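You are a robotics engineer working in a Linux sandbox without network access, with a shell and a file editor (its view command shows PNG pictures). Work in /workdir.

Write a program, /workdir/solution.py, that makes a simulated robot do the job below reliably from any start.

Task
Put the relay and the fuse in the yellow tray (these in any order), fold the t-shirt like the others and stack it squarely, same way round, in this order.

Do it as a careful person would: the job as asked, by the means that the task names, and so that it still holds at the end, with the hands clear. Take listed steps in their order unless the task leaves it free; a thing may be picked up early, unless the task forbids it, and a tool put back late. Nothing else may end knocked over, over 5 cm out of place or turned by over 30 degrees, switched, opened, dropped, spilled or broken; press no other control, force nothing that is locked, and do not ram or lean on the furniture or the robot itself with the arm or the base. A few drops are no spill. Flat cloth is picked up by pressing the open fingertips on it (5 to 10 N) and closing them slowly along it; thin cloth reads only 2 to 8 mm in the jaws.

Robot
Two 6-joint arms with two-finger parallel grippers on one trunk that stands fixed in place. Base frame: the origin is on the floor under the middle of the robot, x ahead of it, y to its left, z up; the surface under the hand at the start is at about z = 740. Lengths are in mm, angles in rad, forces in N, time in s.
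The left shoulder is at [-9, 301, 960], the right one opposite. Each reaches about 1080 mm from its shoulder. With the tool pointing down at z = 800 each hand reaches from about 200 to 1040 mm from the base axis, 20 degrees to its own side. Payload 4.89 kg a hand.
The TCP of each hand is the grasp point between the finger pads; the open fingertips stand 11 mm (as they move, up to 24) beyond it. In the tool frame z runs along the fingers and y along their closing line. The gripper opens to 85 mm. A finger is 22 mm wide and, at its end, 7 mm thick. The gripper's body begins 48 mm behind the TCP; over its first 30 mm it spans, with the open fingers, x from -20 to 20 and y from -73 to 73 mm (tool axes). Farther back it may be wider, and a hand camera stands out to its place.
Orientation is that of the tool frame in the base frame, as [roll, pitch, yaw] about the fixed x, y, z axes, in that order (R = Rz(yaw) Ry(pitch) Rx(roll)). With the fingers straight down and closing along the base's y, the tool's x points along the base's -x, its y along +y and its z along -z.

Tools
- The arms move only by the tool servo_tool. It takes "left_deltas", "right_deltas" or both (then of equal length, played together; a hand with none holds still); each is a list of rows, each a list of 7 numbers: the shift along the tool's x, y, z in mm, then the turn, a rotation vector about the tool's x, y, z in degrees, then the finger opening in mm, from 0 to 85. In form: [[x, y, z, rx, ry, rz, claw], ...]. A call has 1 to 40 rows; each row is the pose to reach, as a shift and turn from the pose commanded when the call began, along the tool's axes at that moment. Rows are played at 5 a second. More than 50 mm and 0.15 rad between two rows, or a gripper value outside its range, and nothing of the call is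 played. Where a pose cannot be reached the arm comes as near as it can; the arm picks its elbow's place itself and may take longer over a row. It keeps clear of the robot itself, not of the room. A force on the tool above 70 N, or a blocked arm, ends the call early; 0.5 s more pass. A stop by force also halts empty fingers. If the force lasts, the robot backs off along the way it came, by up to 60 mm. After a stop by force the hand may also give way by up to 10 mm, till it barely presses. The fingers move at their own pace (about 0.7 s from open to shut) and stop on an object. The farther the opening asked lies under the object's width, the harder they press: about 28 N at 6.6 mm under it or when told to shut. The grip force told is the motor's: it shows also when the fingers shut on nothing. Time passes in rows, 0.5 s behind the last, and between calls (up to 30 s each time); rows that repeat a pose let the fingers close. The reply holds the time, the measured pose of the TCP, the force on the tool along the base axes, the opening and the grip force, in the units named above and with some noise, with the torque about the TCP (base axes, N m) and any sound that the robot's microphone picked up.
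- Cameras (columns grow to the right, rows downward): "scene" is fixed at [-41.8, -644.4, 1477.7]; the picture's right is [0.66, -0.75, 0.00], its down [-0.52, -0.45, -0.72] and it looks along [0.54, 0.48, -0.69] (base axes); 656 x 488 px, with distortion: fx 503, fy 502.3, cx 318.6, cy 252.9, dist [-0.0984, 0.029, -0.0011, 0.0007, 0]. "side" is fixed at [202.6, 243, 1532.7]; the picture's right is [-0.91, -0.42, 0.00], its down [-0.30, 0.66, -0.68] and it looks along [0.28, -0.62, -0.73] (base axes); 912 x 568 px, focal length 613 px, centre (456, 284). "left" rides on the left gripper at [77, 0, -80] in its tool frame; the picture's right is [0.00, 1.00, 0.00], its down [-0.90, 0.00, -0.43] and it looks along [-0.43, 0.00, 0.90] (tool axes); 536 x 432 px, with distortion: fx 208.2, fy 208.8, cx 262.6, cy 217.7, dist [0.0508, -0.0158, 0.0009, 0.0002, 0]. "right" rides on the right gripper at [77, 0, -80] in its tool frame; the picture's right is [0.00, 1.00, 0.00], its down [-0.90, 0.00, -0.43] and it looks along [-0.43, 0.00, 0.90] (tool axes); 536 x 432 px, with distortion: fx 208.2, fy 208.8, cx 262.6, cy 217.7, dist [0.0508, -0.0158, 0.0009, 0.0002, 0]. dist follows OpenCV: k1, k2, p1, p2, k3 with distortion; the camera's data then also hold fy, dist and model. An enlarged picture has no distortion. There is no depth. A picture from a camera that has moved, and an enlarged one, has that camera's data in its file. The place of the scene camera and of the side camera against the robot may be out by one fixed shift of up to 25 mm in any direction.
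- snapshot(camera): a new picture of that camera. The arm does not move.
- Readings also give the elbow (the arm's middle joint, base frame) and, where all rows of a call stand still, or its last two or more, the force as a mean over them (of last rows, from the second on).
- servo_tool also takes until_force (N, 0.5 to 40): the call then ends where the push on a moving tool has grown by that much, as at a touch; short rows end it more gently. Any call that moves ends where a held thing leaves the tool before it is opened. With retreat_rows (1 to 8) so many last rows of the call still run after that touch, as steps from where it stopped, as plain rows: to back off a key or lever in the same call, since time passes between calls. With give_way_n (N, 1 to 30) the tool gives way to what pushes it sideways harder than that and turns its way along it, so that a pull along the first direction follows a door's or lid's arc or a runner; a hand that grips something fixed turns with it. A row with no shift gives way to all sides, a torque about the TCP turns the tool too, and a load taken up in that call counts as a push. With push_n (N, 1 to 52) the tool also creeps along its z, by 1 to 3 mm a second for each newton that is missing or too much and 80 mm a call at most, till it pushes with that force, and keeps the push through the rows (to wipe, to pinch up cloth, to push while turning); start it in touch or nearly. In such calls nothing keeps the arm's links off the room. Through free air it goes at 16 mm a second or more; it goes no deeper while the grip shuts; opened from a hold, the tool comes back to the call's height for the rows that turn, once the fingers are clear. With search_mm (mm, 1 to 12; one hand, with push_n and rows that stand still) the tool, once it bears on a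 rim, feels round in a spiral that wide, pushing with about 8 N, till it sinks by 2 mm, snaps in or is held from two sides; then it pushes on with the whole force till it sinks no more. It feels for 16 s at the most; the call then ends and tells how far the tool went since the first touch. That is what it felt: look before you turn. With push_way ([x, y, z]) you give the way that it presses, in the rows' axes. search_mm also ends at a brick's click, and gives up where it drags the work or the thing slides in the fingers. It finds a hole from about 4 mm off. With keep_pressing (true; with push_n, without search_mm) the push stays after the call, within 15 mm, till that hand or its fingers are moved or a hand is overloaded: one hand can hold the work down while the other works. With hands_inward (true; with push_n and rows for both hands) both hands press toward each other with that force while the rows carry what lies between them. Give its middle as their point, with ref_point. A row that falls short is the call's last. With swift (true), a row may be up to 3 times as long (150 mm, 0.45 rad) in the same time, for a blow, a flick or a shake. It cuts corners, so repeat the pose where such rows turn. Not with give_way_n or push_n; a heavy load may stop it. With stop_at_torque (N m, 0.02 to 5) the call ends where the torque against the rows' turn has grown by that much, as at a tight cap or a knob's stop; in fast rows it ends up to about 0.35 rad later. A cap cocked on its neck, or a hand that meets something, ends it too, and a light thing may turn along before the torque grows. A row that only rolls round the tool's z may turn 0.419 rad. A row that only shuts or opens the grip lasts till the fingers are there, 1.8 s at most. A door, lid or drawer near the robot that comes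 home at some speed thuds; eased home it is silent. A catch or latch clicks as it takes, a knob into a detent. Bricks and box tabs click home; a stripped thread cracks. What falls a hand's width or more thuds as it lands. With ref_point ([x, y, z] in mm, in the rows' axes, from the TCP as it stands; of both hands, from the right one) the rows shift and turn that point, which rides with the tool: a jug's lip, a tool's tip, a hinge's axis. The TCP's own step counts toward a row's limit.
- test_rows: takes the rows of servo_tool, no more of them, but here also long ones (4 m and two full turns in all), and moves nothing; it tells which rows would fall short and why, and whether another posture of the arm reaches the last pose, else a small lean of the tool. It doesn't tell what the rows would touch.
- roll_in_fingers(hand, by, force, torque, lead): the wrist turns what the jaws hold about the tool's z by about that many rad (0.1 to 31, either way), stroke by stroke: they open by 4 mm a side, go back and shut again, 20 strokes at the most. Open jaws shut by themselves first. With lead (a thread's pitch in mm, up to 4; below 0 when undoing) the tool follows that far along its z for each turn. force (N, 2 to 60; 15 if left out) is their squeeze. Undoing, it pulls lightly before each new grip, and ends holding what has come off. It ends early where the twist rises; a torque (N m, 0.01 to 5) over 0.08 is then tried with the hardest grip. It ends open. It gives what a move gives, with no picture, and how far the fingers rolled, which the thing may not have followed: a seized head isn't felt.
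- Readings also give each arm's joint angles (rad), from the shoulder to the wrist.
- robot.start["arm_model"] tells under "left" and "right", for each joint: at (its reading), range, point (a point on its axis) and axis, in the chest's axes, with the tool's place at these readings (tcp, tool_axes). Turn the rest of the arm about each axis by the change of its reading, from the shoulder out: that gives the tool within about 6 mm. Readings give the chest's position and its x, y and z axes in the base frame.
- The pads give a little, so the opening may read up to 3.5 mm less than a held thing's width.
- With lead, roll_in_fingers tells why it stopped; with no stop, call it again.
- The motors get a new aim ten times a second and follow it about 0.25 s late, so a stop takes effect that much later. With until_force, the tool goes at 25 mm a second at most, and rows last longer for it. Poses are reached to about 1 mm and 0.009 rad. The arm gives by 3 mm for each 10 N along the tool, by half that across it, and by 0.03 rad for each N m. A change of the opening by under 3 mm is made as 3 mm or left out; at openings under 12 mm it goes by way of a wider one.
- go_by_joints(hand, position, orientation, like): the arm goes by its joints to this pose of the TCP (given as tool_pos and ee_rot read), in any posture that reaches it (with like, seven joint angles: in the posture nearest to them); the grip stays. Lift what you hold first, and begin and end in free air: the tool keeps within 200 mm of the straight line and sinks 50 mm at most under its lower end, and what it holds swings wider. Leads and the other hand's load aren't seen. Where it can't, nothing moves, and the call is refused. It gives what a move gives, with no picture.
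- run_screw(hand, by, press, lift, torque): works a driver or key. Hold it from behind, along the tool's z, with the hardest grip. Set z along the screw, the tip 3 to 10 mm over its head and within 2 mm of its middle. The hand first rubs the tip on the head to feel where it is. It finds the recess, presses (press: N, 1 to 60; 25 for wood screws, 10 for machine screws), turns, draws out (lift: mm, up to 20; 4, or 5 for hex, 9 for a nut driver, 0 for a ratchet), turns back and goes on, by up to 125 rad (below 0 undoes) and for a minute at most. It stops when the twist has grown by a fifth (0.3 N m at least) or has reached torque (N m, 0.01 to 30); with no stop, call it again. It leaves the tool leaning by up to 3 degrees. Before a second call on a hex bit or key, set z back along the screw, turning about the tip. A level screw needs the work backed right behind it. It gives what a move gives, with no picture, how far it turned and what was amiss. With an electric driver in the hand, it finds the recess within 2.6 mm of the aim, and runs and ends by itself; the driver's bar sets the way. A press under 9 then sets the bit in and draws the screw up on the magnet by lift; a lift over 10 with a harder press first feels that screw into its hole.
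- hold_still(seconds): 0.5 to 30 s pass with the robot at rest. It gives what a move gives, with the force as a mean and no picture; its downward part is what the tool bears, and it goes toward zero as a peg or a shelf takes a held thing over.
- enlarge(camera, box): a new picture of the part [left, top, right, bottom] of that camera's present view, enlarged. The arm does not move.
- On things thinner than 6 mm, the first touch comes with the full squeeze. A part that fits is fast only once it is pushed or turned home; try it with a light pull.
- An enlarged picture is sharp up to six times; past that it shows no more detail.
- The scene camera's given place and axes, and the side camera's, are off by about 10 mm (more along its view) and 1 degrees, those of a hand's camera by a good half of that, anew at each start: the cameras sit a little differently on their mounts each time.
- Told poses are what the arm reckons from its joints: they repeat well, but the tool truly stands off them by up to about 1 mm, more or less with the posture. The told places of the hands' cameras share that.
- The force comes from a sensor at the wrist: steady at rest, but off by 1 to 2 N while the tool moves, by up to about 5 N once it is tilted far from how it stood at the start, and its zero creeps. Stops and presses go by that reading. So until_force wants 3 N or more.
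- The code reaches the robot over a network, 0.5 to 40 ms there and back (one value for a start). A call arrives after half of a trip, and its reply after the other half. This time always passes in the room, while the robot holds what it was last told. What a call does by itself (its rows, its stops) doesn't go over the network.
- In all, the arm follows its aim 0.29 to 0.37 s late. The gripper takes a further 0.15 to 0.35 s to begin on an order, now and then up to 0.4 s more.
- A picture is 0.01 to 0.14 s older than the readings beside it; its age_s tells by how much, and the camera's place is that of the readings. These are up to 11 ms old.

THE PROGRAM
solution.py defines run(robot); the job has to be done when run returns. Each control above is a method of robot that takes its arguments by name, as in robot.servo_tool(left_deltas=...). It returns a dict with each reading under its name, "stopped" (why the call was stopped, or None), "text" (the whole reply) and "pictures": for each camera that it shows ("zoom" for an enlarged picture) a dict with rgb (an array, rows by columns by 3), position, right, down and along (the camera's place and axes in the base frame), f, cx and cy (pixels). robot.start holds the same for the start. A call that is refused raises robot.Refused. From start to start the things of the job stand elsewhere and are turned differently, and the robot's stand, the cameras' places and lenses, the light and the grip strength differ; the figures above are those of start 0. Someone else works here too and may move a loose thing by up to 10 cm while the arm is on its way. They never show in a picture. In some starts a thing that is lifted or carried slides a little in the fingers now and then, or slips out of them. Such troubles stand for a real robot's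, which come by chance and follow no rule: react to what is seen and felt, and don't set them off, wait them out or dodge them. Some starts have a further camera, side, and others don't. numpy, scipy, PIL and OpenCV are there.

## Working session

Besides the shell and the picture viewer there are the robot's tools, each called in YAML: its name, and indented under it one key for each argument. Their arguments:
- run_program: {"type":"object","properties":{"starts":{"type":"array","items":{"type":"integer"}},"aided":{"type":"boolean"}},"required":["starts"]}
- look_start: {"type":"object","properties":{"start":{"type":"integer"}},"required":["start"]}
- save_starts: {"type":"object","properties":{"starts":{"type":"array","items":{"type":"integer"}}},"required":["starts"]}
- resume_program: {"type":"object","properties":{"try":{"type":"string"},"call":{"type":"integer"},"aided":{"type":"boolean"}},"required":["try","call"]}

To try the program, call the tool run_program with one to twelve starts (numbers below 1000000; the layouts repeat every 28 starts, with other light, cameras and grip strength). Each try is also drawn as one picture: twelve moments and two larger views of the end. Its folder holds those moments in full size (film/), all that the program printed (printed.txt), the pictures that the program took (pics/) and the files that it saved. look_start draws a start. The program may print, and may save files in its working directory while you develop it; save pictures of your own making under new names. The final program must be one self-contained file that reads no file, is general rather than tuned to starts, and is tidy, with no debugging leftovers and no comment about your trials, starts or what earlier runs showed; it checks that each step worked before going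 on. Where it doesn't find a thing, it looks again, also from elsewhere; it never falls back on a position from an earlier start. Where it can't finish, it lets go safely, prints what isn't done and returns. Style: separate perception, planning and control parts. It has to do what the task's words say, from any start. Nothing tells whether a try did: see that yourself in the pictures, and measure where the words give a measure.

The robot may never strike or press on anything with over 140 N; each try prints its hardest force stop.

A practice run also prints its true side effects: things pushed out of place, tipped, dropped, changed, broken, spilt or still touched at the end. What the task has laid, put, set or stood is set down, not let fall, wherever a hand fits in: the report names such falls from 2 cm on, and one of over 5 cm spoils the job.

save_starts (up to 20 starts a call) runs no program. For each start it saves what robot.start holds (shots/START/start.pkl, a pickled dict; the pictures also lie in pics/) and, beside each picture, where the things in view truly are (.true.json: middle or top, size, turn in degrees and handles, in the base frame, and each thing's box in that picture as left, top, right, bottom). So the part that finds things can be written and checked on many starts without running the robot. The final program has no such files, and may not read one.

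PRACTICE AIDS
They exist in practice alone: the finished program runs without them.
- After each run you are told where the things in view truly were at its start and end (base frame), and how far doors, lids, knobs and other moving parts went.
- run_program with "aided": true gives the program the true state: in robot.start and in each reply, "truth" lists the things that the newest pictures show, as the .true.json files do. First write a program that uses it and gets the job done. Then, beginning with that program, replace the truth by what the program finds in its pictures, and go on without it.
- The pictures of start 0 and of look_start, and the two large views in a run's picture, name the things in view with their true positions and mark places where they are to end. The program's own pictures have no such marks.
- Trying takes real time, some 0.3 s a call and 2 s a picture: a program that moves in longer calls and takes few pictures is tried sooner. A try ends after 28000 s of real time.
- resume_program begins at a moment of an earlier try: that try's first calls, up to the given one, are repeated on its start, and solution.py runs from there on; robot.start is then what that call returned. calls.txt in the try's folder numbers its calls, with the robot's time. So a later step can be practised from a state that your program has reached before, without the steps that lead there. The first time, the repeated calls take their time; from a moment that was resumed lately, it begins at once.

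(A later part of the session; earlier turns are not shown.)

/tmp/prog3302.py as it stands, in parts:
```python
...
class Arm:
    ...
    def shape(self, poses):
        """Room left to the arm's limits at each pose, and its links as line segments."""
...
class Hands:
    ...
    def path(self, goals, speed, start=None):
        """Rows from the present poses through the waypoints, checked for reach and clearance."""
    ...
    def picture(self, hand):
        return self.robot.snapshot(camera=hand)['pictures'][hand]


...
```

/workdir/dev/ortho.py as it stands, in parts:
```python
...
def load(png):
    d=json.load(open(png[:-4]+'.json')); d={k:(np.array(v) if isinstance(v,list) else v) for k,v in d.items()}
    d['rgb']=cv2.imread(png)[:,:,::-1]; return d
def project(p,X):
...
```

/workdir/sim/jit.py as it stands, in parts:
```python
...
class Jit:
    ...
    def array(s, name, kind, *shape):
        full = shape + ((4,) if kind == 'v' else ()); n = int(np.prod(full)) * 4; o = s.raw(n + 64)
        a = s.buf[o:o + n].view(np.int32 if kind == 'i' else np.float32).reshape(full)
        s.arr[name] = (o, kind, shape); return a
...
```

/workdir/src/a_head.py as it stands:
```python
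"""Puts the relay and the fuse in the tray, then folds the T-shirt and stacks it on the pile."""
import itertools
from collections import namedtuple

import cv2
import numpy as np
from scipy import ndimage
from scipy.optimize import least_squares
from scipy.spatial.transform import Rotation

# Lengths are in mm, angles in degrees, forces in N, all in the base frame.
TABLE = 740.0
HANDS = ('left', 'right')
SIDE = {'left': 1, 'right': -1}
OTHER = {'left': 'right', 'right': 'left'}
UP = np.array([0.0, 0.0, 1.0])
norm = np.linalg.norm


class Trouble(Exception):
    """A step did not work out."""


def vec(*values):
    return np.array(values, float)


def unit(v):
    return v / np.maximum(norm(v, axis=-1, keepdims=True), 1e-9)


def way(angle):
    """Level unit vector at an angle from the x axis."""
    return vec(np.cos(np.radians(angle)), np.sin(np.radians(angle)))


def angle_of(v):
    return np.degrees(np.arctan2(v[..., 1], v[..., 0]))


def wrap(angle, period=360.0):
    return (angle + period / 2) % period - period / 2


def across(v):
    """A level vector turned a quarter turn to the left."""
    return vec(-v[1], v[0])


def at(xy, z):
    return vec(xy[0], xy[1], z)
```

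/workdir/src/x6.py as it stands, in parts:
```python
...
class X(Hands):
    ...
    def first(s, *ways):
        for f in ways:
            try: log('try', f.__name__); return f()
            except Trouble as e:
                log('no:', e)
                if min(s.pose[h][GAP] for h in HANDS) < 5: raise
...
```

View /workdir/view/a.jpg

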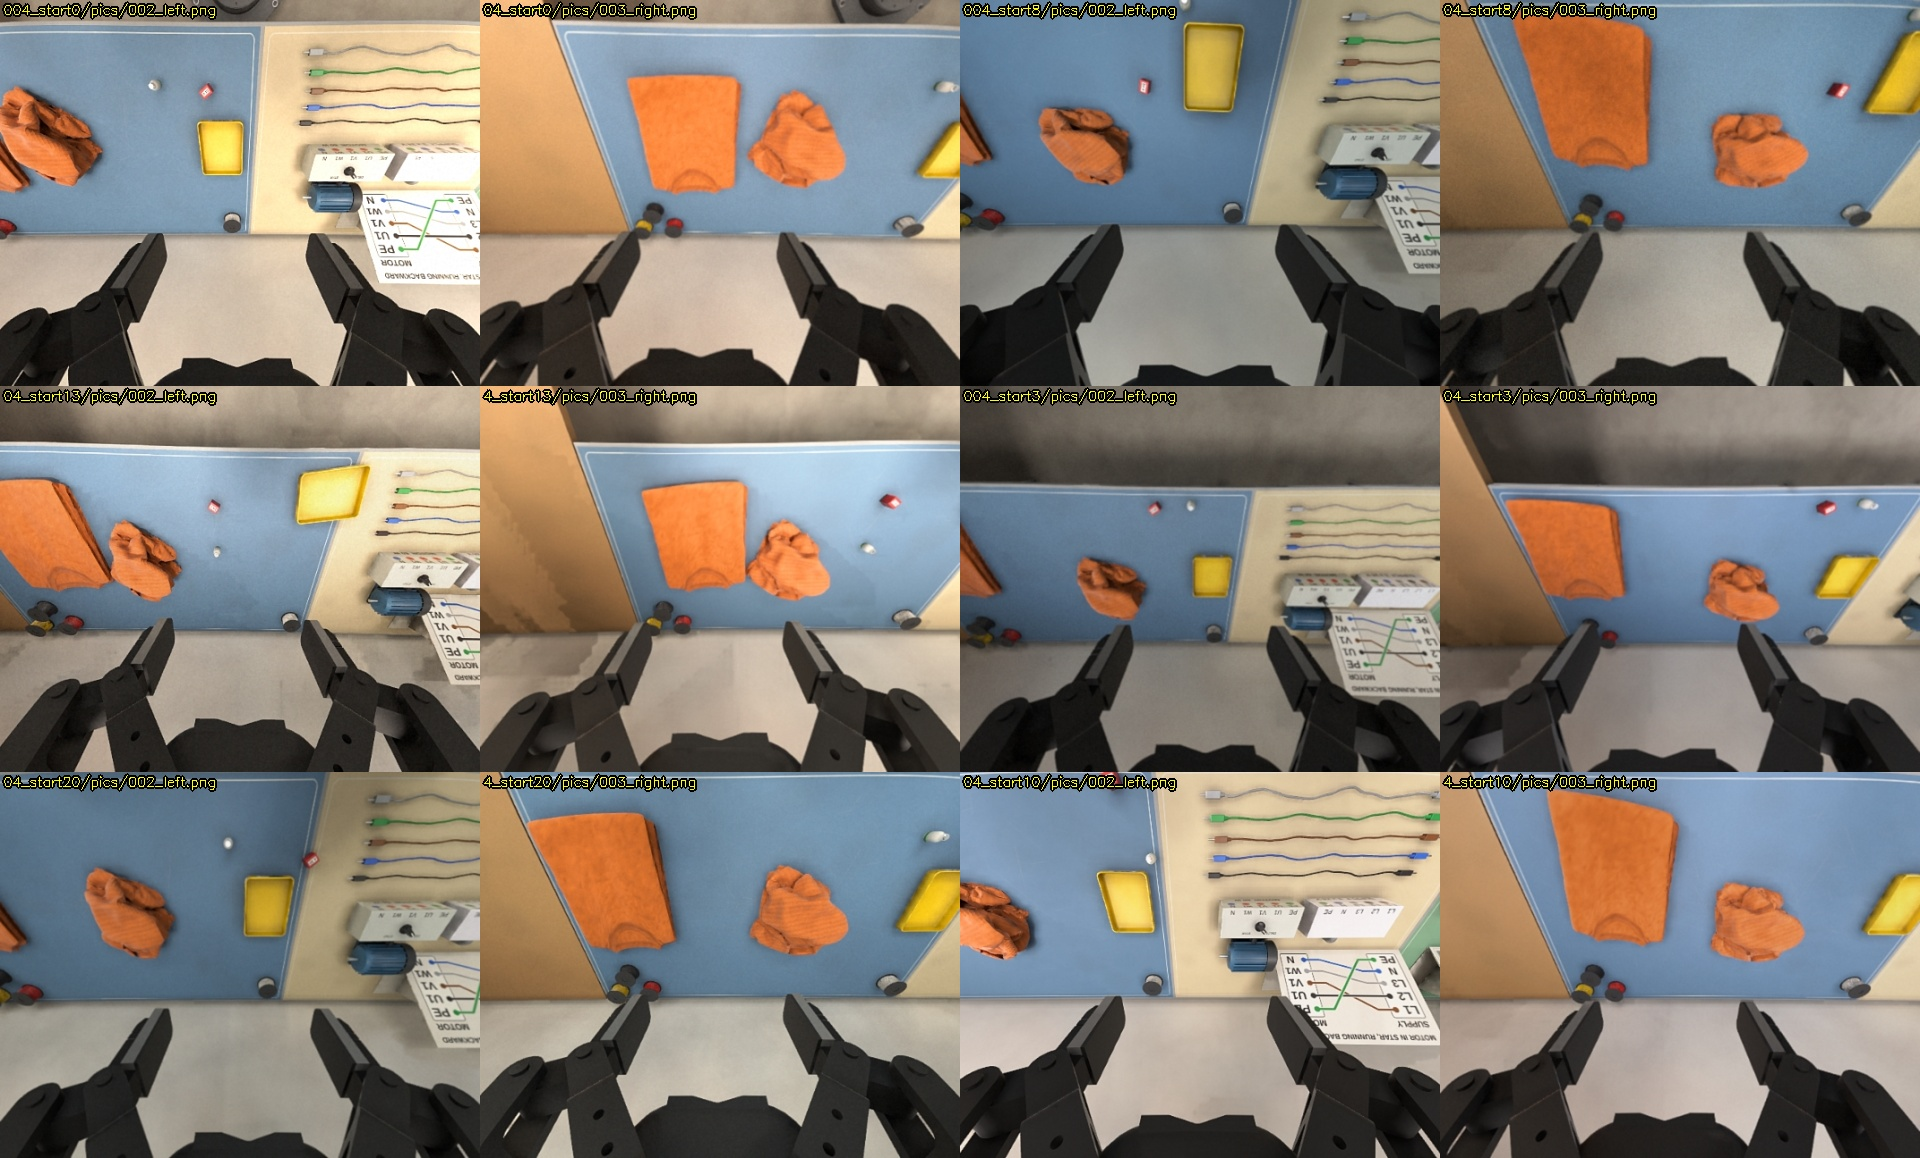

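```bash
cd /workdir; cat > dev/col.py <<'E'
import sys,glob,json; sys.path.insert(0,'dev')
from ortho import *
np.set_printoptions(precision=2,suppress=True)
S={}
for k in range(28):
  for c in ('left','right'):
    p=load(f'shots/{k}/pics/000_{c}.png'); im=cv2.GaussianBlur(np.ascontiguousarray(p['rgb']),(0,0),.8).astype('f4'); 
    m=(im[...,2]>1.2*im[...,0])&(im[...,2]>60); mat=np.median(im[m],0); S.setdefault('mat',[]).append([mat[0]/mat[2],mat[1]/mat[2],mat[2]])
    hsv=cv2.cvtColor(im/mat*np.array([110,145,185],'f4')/255,cv2.COLOR_RGB2HSV) if 0 else cv2.cvtColor((im/mat*np.array([110,145,185],'f4')/255).astype('f4'),cv2.COLOR_RGB2HSV); hsv[...,0]=(hsv[...,0]+90)%360-90
    for t in json.load(open(f'shots/{k}/pics/000_{c}.true.json'))['things']:
        if 'box' not in t: continue
        l,tp,r,b=[max(0,int(x)) for x in t['box']]; h=hsv[tp:b,l:r].reshape(-1,3)
        if t['name']=='fuse': h=h[(h[:,1]<.25)&(h[:,2]>.4)]
        else: h=h[(h[:,0]<90)&(h[:,1]>.4)&(h[:,2]>.2)]
        if len(h)>60: S.setdefault(t['name'],[]).append(np.percentile(h,[5,50,95],0).T.ravel())
for n,v in S.items(): v=np.array(v); print(n,len(v),'\n',v.min(0),'\n',np.median(v,0),'\n',v.max(0))
E
python3 dev/col.py; python3 - <<'E'
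import cv2,numpy as np
ims=[cv2.resize(cv2.imread(f'/workdir/shots/{k}/pics/000_left.png')[235:330,130:400],None,fx=2.4,fy=2.4,interpolation=cv2.INTER_CUBIC) for k in range(9)]
cv2.imwrite('/workdir/view/a.jpg',np.vstack([np.hstack(ims[i:i+3]) for i in (0,3,6)]))
E
```

```text
mat 56 
 [  0.61   0.78 119.  ] 
 [  0.69   0.85 159.  ] 
 [  0.82   0.92 205.  ]
relay 40 
 [-21.55  -8.2   -4.67   0.4    0.45   0.51   0.25   0.36   0.46] 
 [-16.06  -5.23  -1.31   0.42   0.62   0.69   0.3    0.51   0.83] 
 [-8.96  2.9  47.    0.49  0.7   0.76  0.51  0.78  1.01]
fuse 43 
 [-44.18 183.79 210.42   0.     0.06   0.19   0.41   0.63   0.8 ] 
 [192.8  210.77 219.12   0.03   0.1    0.22   0.51   0.75   0.93] 
 [210.53 221.29 253.38   0.1    0.16   0.24   0.63   0.85   1.27]
orange t-shirt 53 
 [16.19 19.15 21.4   0.42  0.54  0.68  0.23  0.36  0.63] 
 [17.51 20.88 22.54  0.53  0.68  0.75  0.34  0.71  0.89] 
 [19.65 29.38 37.74  0.58  0.72  0.84  0.68  0.9   1.04]
yellow tray 48 
 [24.35 45.36 47.2   0.41  0.51  0.8   0.3   0.5   0.74] 
 [45.85 48.33 51.07  0.57  0.71  0.96  0.55  0.89  0.98] 
 [50.57 63.55 81.24  0.68  0.84  0.99  0.7   1.04  1.12]
brown plug 8 
 [18.81 21.67 26.53  0.4   0.43  0.47  0.29  0.51  0.55] 
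 [20.95 23.38 29.91  0.41  0.46  0.55  0.39  0.55  0.59] 
 [23.7  25.79 31.9   0.44  0.52  0.6   0.48  0.61  0.64]
folded orange t-shirt 8 
 [19.14 22.35 23.32  0.62  0.71  0.75  0.33  0.72  0.85] 
 [20.03 22.55 23.78  0.64  0.72  0.77  0.48  0.83  0.89] 
 [20.48 22.97 24.42  0.66  0.73  0.83  0.7   0.89  0.93]
```

View /workdir/view/a.jpg

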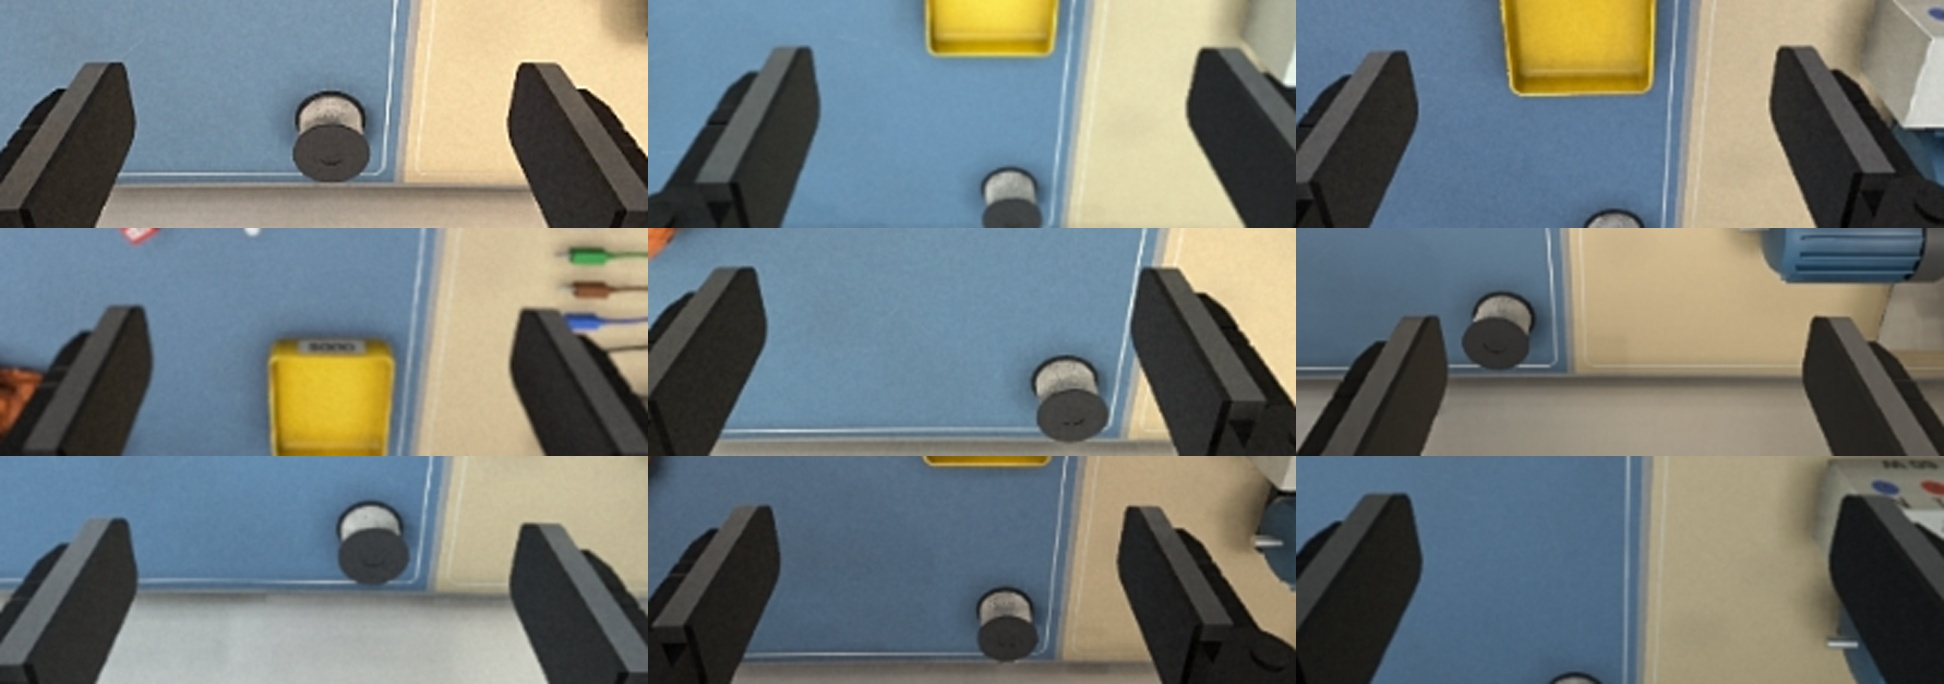

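```bash
cd /workdir; python3 - <<'E'
import json,glob
for k in range(28):
    seen=set()
    for f in sorted(glob.glob(f'shots/{k}/pics/*.true.json')):
        d=json.load(open(f))
        for t in d['things']:
            if 'folded' in t['name'] and str(t.get('centre')) not in seen: seen.add(str(t.get('centre'))); print(k,f[-18:-10],t)
print({k:v for k,v in d.items() if k!='things'})
E
```

```text
1 000_left {'name': 'folded orange t-shirt', 'centre': [490.0, -885.0, 769.0], 'size': [286.0, 372.0, 20.0], 'yaw': -95.0, 'tilt': 0, 'foot_top_z': [760.0, 779.0]}
7 000_left {'name': 'folded orange t-shirt', 'centre': [667.0, -635.0, 769.0], 'size': [286.0, 372.0, 20.0], 'yaw': -91.0, 'tilt': 0, 'foot_top_z': [760.0, 779.0]}
7 000_left {'name': 'folded orange t-shirt', 'centre': [684.0, -633.0, 749.0], 'size': [286.0, 372.0, 20.0], 'yaw': -94.0, 'tilt': 0, 'foot_top_z': [736.0, 762.0], 'box': [-19, 234, -13, 254]}
12 000_left {'name': 'folded orange t-shirt', 'centre': [740.0, -549.0, 769.0], 'size': [286.0, 372.0, 20.0], 'yaw': -105.0, 'tilt': 0, 'foot_top_z': [760.0, 779.0]}
12 000_left {'name': 'folded orange t-shirt', 'centre': [754.0, -543.0, 749.0], 'size': [286.0, 372.0, 20.0], 'yaw': -108.0, 'tilt': 0, 'foot_top_z': [736.0, 762.0]}
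14 000_left {'name': 'folded orange t-shirt', 'centre': [659.0, -561.0, 769.0], 'size': [286.0, 372.0, 20.0], 'yaw': -90.0, 'tilt': 0, 'foot_top_z': [760.0, 779.0]}
14 000_left {'name': 'folded orange t-shirt', 'centre': [676.0, -558.0, 749.0], 'size': [286.0, 372.0, 20.0], 'yaw': -93.0, 'tilt': 0, 'foot_top_z': [736.0, 762.0]}
16 000_left {'name': 'folded orange t-shirt', 'centre': [644.0, -676.0, 769.0], 'size': [286.0, 372.0, 20.0], 'yaw': -83.0, 'tilt': 0, 'foot_top_z': [760.0, 779.0]}
{'time_s': 0.0}
```

```bash
cd /workdir; cat > dev/fing.py <<'E'
import sys,glob,json; sys.path.insert(0,'dev')
from ortho import *
A=[]
xs,ys=np.meshgrid(np.arange(-.7,.7,.002),np.arange(.05,.6,.002))
for k in range(28):
  for c in ('left','right'):
    p=load(f'shots/{k}/pics/000_{c}.png'); X=p['position']+100*(p['along']+xs[...,None]*p['right']+ys[...,None]*p['down']); u,v=project(p,X)
    im=cv2.remap(p['rgb'].max(2),u.astype('f4'),v.astype('f4'),cv2.INTER_LINEAR).astype('f4'); A.append(im/np.median(im[:50]))
A=np.array(A); m=np.median(A,0); out=np.vstack([m,A[0],A[1]]); out=cv2.cvtColor(np.clip(out*200,0,255).astype('u1'),cv2.COLOR_GRAY2BGR)
for x in np.arange(-.6,.61,.1): out[::3,int(round((x+.7)/.002))]=(0,255,255)
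for y in np.arange(.1,.6,.1): out[int(round((y-.05)/.002)),::3]=(0,255,255)
cv2.imwrite('view/a.jpg',cv2.resize(out,None,fx=1.6,fy=1.6))
E
python3 dev/fing.py
```

```text
(no output)
```

View /workdir/view/a.jpg

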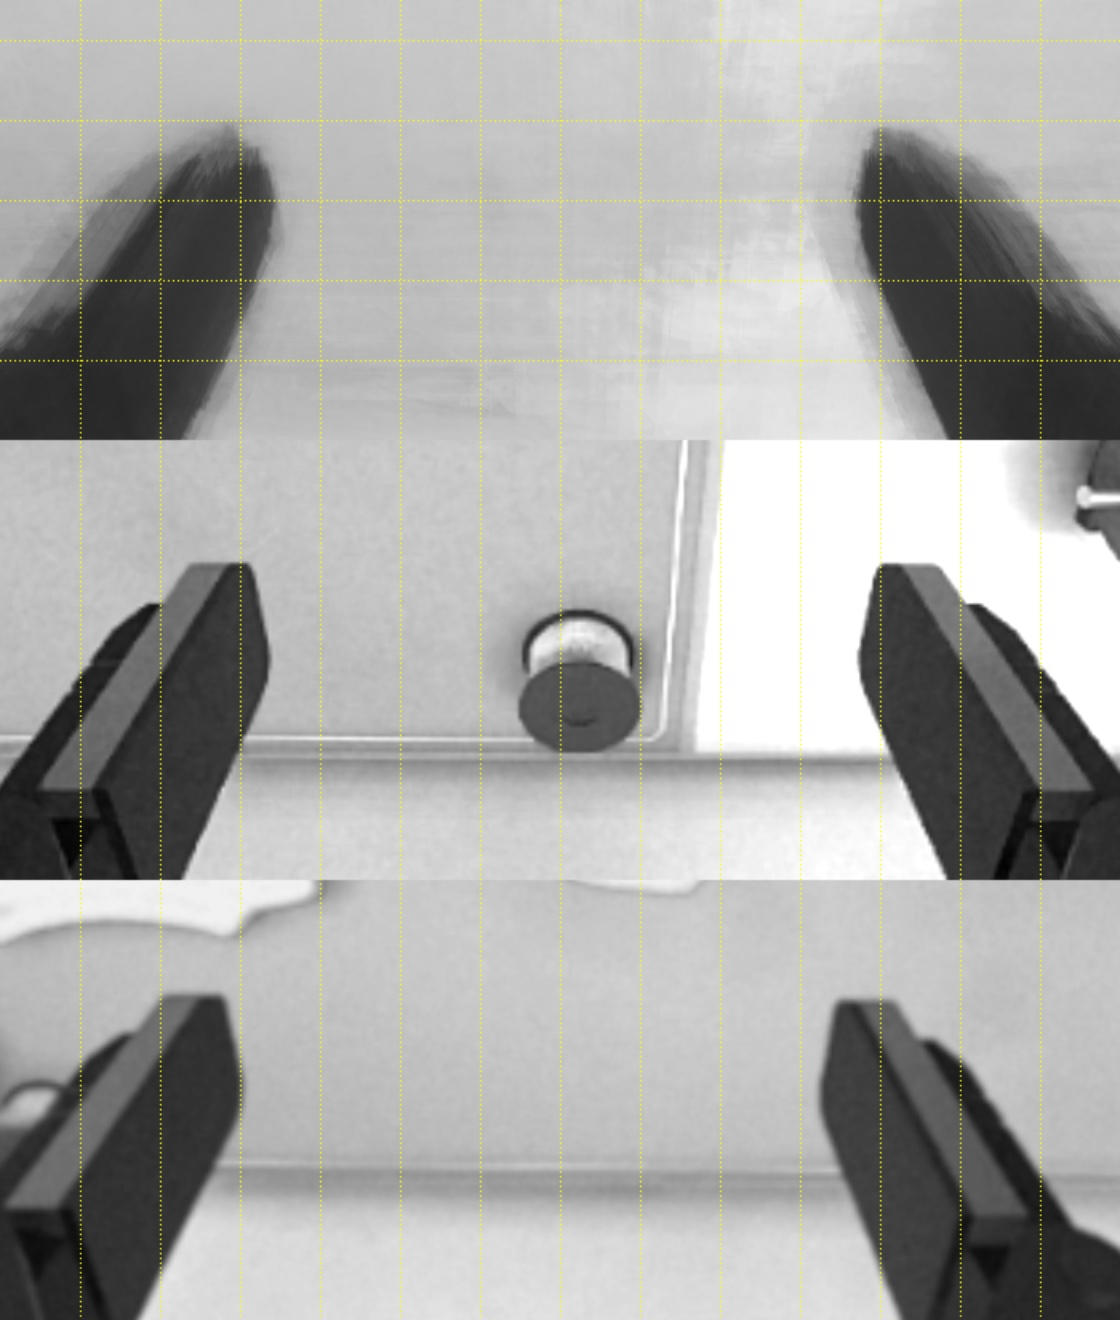

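```bash
cd /workdir; cat > src/b_see.py <<'E'


# ======================================================================================
# Perception: pictures and things
# ======================================================================================
UNKNOWN, MAT, CLOTH, YELLOW, RED, PALE = range(6)
MAT_COLOUR = vec(110, 145, 185)
# Outline of an open fingertip in its hand's camera (across and down, per unit of depth), and its depth.
FINGER = np.array([[0.501, 0.254], [0.4645, 0.206], [0.395, 0.206], [0.368, 0.319], [0.375, 0.36], [0.42, 0.462]])
FINGER_DEPTH = 112.0


def sample(image, u, v, mode=cv2.INTER_LINEAR):
    """The image at the given columns and rows, in an array of any shape."""
    flat = np.zeros((2, -(-u.size // 1024) * 1024), np.float32)
    flat[:, :u.size] = u.ravel(), v.ravel()
    values = cv2.remap(image, flat[0].reshape(-1, 1024), flat[1].reshape(-1, 1024), mode)
    return values.reshape(flat.shape[1], -1)[:u.size].reshape(u.shape + image.shape[2:])


def along_outline(corners, step, closed=True):
    """Evenly spaced points on a polygon, with the normals that point to the right of its course."""
    points, normals = [], []
    for a, b in zip(corners, np.roll(corners, -1, 0) if closed else corners[1:]):
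        count = max(1, int(round(norm(b - a) / step)))
        points.append(a + np.outer((np.arange(count) + 0.5) / count, b - a))
        normals.append(np.tile(-across(unit(b - a)), (count, 1)))
    return np.vstack(points), np.vstack(normals)


def disc(radius):
    return cv2.getStructuringElement(cv2.MORPH_ELLIPSE, (2 * int(radius) + 1,) * 2)


def grown(mask, radius):
    return (cv2.dilate if radius > 0 else cv2.erode)(mask.astype(np.uint8), disc(abs(radius))) > 0


def blobs(mask, least):
    """The connected parts of a mask that have at least so many pixels, largest first."""
    count, labels, stats, _ = cv2.connectedComponentsWithStats(mask.astype(np.uint8))
    order = sorted(range(1, count), key=lambda i: -stats[i, cv2.CC_STAT_AREA])
    return [labels == i for i in order if stats[i, cv2.CC_STAT_AREA] >= least]


class View:
    """One picture: where its pixels look and what kind of surface each shows."""

    def __init__(self, picture, mount=(0.0, 0.0, 0.0, 0.0)):
        self.axes = np.array([picture[k] for k in ('right', 'down', 'along')], float)
        self.position = vec(*picture['position']) + vec(*mount[:3]) @ self.axes
        self.axes = Rotation.from_rotvec([0, 0, -mount[3]]).as_matrix() @ self.axes
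        self.lens = np.array([[picture['f'], 0, picture['cx']],
                              [0, picture.get('fy', picture['f']), picture['cy']], [0, 0, 1]])
        self.dist = vec(*picture.get('dist', np.zeros(5)))
        rgb = cv2.GaussianBlur(np.asarray(picture['rgb'], np.float32), (0, 0), 0.6)
        blue = (rgb[..., 2] > 1.15 * rgb[..., 0]) & (rgb[..., 2] > 70)
        self.rgb = rgb * (MAT_COLOUR / np.median(rgb[blue], 0) if blue.mean() > 0.03 else np.ones(3)).astype('f4')
        hue, sat, self.value = cv2.split(cv2.cvtColor(self.rgb / 255, cv2.COLOR_RGB2HSV))
        hue, lit = (hue + 90) % 360 - 90, self.value > 0.2
        self.kind = np.select([(hue > 190) & (hue < 235) & (sat > 0.24) & (self.value > 0.3),
                               (hue > 9) & (hue < 29) & (sat > 0.42) & lit,
                               (hue > 40) & (hue < 70) & (sat > 0.5) & lit,
                               (hue > -30) & (hue < 5) & (sat > 0.38) & lit,
                               (sat <= 0.24) & (self.value > 0.55)], [MAT, CLOTH, YELLOW, RED, PALE]).astype(np.uint8)

    def pixels(self, x, y):
        k1, k2, p1, p2, k3 = self.dist.tolist()
        r2 = np.minimum(x * x + y * y, 4.0)
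        bulge = 1 + r2 * (k1 + r2 * (k2 + r2 * k3))
        return ((x * bulge + 2 * p1 * x * y + p2 * (r2 + 2 * x * x)) * self.lens[0, 0] + self.lens[0, 2],
                (y * bulge + 2 * p2 * x * y + p1 * (r2 + 2 * y * y)) * self.lens[1, 1] + self.lens[1, 2])

    def project(self, xy, z):
        local = (xy - self.position[:2]) @ self.axes[:, :2].T + np.multiply.outer(z - self.position[2], self.axes[:, 2])
        depth = np.maximum(local[..., 2], 1e-3)
        return self.pixels(np.clip(local[..., 0] / depth, -9, 9), np.clip(local[..., 1] / depth, -9, 9))

    def kinds(self, xy, z):
        return sample(self.kind, *self.project(xy, z), cv2.INTER_NEAREST)

    def rays(self, mask):
        pixels = np.argwhere(mask)[:, None, ::-1].astype(np.float64)
        flat = cv2.undistortPoints(np.ascontiguousarray(pixels), self.lens, self.dist)[:, 0]
        return np.c_[flat, np.ones(len(flat))] @ self.axes

    def on_level(self, mask, z):
        """Where the marked pixels meet a level plane."""
        rays = self.rays(mask)
        return self.position[:2] + rays[:, :2] * (z - self.position[2]) / np.minimum(rays[:, 2:], -0.05)

    def mount_error(self):
        """Shift and roll of a hand's camera, from where its open fingertips show; None if unclear."""
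        steps = np.arange(-0.11, 0.11, 0.002)
        shifts = np.stack(np.meshgrid(steps, steps), -1).reshape(-1, 1, 2)
        found = []
        for side in (-1, 1):
            points, normals = (a * (side, 1) for a in along_outline(FINGER, 0.012, closed=False))
            dark, light = (sample(self.value, *self.pixels(*np.moveaxis(points + shifts + s * normals, -1, 0)))
                           for s in (-0.008, 0.008))
            score = np.tanh((light - dark) / 0.2).mean(1) - 0.5 * dark.mean(1)
            if score.max() < 0.45:
                return None
            found.append(shifts[score > score.max() - 0.02].mean((0, 1)))
        middle, spread = (found[0] + found[1]) / 2, (found[1] - found[0]) / 0.8
        shift = FINGER_DEPTH * vec(-middle[0] - 0.28 * spread[1], 0.28 * spread[0] - middle[1], spread[0])
        return np.r_[shift, -spread[1]]


class Patch(namedtuple('Patch', 'centre angle length width')):
    """A rectangle on the table; its length runs along its angle."""

    def local(self, xy):
        return (xy - self.centre) @ np.array([way(self.angle), way(self.angle + 90)]).T

    def point(self, ahead, left):
        return self.centre + ahead * way(self.angle) + left * way(self.angle + 90)

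    def outside(self, xy):
        """How far points lie outside of it; negative inside."""
        return (abs(self.local(xy)) - vec(self.length, self.width) / 2).max(-1)

    def corners(self):
        return np.array([self.point(a * self.length / 2, b * self.width / 2)
                         for a, b in ((1, -1), (1, 1), (-1, 1), (-1, -1))])

    @staticmethod
    def around(points):
        centre, (a, b), angle = cv2.minAreaRect(points.astype(np.float32))
        return Patch(vec(*centre), wrap(angle + 90 * (b > a), 180), max(a, b), min(a, b))


class Chart:
    """A level grid over a part of the table."""

    def __init__(self, low, high, step):
        self.low, self.step = vec(*low), step
        self.xy = np.stack(np.meshgrid(*(np.arange(a, b, step) for a, b in zip(low, high)), indexing='ij'), -1)

    def read(self, image, xy, mode=cv2.INTER_NEAREST):
        cells = (xy - self.low) / self.step
        return sample(image, cells[..., 1], cells[..., 0], mode)

    def outline(self, mask):
        """The outer border of a mask, counter-clockwise."""
        found = cv2.findContours(mask.astype(np.uint8), cv2.RETR_EXTERNAL, cv2.CHAIN_APPROX_NONE)[0]
        return self.low + self.step * max(found, key=len)[:, 0, ::-1]


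def find_mat(views):
    """The blue mat, whose edges run along the base's axes."""
    chart = Chart((0, -1700), (1600, 1100), 5.0)
    parts = blobs(grown(grown(np.any([v.kinds(chart.xy, TABLE) == MAT for v in views], 0), -2), 5), 6000)
    if not parts:
        return None
    rows, columns = (np.flatnonzero(n > 0.25 * n.max())[[0, -1]] for n in (parts[0].sum(1), parts[0].sum(0)))
    low, high = chart.xy[rows[0] + 3, columns[0] + 3], chart.xy[rows[1] - 3, columns[1] - 3]
    return Patch((low + high) / 2, 0.0, *(high - low))


def find_tray(views, mat):
    """The tray's rim, from the view that shows it best."""
    found = []
    for view in views:
        for part in blobs(view.kind == YELLOW, 300)[:3]:
            rim = Patch.around(view.on_level(part, TABLE + 27))
            cut = part[[0, -1]].any() or part[:, [0, -1]].any()
            if not cut and mat.outside(rim.centre) < 120 and 145 < rim.length < 215 and 110 < rim.width < 175:
                found.append((norm(view.position[:2] - rim.centre), rim))
    return min(found, key=lambda f: f[0])[1] if found else None


def find_parts(view, name, mat):
    """Outlines of all that may be the relay or the fuse, best first."""
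    kind = view.kind
    pale = cv2.morphologyEx((kind == PALE).astype(np.uint8), cv2.MORPH_OPEN, disc(1)) > 0
    seeds = kind == RED if name == 'relay' else pale
    found = []
    for part in blobs(grown(grown(seeds, 2), -2), 14)[:40]:
        if part.sum() > 9000 or part[[0, -1]].any() or part[:, [0, -1]].any():
            continue
        hull = cv2.convexHull(np.ascontiguousarray(np.argwhere(part)[:, ::-1]).astype(np.int32))
        part = cv2.fillConvexPoly(np.zeros(kind.shape, np.uint8), hull, 1) > 0
        points = view.on_level(part, TABLE + (19 if name == 'relay' else 23))
        box = Patch.around(points)._replace(centre=points.mean(0))
        if mat.outside(box.centre) > 60 or not (13 < box.width < 55 and box.length < 95):
            continue
        ring = grown(part, 2 + 0.12 * np.sqrt(part.sum())) & ~grown(part, 1)
        capped = (view.value[ring] < 0.38).mean()
        other = (kind[grown(part, 2)] == RED).mean() if name == 'fuse' else (kind[ring] == CLOTH).mean() / 4
        flaw = 3 * capped + 4 * other + abs(box.width - (31 if name == 'relay' else 23)) / 20
        flaw += 0.5 * (1 - np.isin(kind[ring], (MAT, YELLOW)).mean())
        if flaw < 1.2:
            found.append((flaw, box))
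    return [box for _, box in sorted(found, key=lambda f: f[0])]
E
cat > dev/t_see.py <<'E'
import sys,glob,json; sys.path.insert(0,'dev')
from ortho import load
exec(open('src/a_head.py').read()+open('src/b_see.py').read())
np.set_printoptions(precision=1,suppress=True,linewidth=200)
M=[];R=[]
for k in range(28):
  for c in ('left','right'):
    p=load(f'shots/{k}/pics/000_{c}.png'); v=View(p); m=v.mount_error()
    if m is None: print('none',k,c); continue
    M.append(m); w=View(p,m)
    for t in json.load(open(f'shots/{k}/pics/000_{c}.true.json'))['things']:
        if t['name'] in('relay','fuse'):
            e=[]
            for x in (v,w):
                f=find_parts(x,t['name'],Patch(vec(*t['centre'][:2]),0,900,1300)); e.append(f[0].centre-t['centre'][:2] if f else vec(999,999))
            if abs(e[1]).max()>30: print(k,c,t['name'],t.get('box'),e[1],len(f))
            else: R.append(np.r_[e[0],e[1]])
M=np.array(M); M[:,3]*=57.3; print(M.mean(0).round(2).tolist(),M.std(0)); R=np.array(R); print(len(R),R.mean(0),R.std(0))
E
python3 dev/t_see.py
```

```text
none 0 left
none 0 right
none 1 left
none 1 right
none 2 left
none 2 right
none 3 left
none 3 right
none 4 left
none 4 right
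none 5 left
none 5 right
none 6 left
none 6 right
none 7 left
none 7 right
none 8 left
none 8 right
none 9 left
none 9 right
none 10 left
none 10 right
none 11 left
none 11 right
none 12 left
none 12 right
none 13 left
none 13 right
none 14 left
none 14 right
none 15 left
none 15 right
none 16 left
none 16 right
none 17 left
none 17 right
none 18 left
none 18 right
none 19 left
none 19 right
none 20 left
none 20 right
none 21 left
none 21 right
none 22 left
none 22 right
none 23 left
none 23 right
none 24 left
none 24 right
none 25 left
none 25 right
none 26 left
none 26 right
none 27 left
none 27 rightTraceback (most recent call last):
  File "/workdir/dev/t_see.py", line 18, in <module>
    M=np.array(M); M[:,3]*=57.3; print(M.mean(0).round(2).tolist(),M.std(0)); R=np.array(R); print(len(R),R.mean(0),R.std(0))
                   ~^^^^^
IndexError: too many indices for array: array is 1-dimensional, but 2 were indexed
```

```bash
cd /workdir; sed -i 's/for s in (-0.008, 0.008))/for s in (0.008, -0.008))/' src/b_see.py; python3 dev/t_see.py
```

```text
0 left fuse [107, -1, 142, 33] [999. 999.] 0
0 right relay [520, 79, 544, 101] [999. 999.] 0
1 right relay None [999. 999.] 0
4 left fuse [66, -6, 107, 26] [999. 999.] 0
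4 right relay [460, -10, 508, 21] [999. 999.] 0
4 right fuse None [999. 999.] 0
5 left fuse None [999. 999.] 0
5 right relay None [999. 999.] 0
5 right fuse None [999. 999.] 0
6 left relay None [999. 999.] 0
6 right relay None [999. 999.] 0
7 right relay None [999. 999.] 0
10 left fuse [228, 197, 239, 213] [999. 999.] 0
10 right fuse [457, 222, 486, 241] [-272.2 -324.7] 1
11 right relay [343, 268, 359, 285] [999. 999.] 0
12 right relay [495, 115, 536, 136] [999. 999.] 0
13 left fuse [159, 264, 175, 275] [999. 999.] 0
13 right relay [365, 203, 391, 224] [999. 999.] 0
13 right fuse [357, 260, 375, 279] [-423.6 -382.8] 3
15 left relay None [999. 999.] 0
15 left fuse [94, -11, 123, 5] [999. 999.] 0
15 right relay None [999. 999.] 0
15 right fuse [488, 8, 536, 38] [999. 999.] 0
16 left relay [10, -10, 68, 23] [999. 999.] 0
16 left fuse [179, -2, 206, 36] [999. 999.] 0
16 right fuse None [999. 999.] 0
17 right relay [521, 47, 543, 72] [999. 999.] 0
17 right fuse [496, 134, 538, 149] [999. 999.] 0
18 left relay [137, -11, 158, 3] [999. 999.] 0
18 right relay [517, 30, 543, 62] [999. 999.] 0
20 left relay [247, -10, 273, 18] [999. 999.] 0
20 left fuse None [480.5 398.3] 1
20 right relay [529, 44, 543, 66] [999. 999.] 0
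22 left relay None [999. 999.] 0
22 left fuse [139, -11, 151, -6] [999. 999.] 0
22 right relay [450, -11, 480, 3] [999. 999.] 0
23 right fuse None [999. 999.] 0
24 left relay None [999. 999.] 0
24 left fuse None [999. 999.] 0
24 right relay [473, -10, 487, -2] [999. 999.] 0
25 left relay None [999. 999.] 0
25 right relay None [999. 999.] 0
25 right fuse None [999. 999.] 0
26 left fuse None [999. 999.] 0
26 right fuse None [999. 999.] 0
[-0.35, -0.08, -1.33, -0.0] [3.2 3.8 6.4 0.4]
67 [-0.5  0.1 -0.9 -1. ] [5.9 7.7 3.3 5.4]
```

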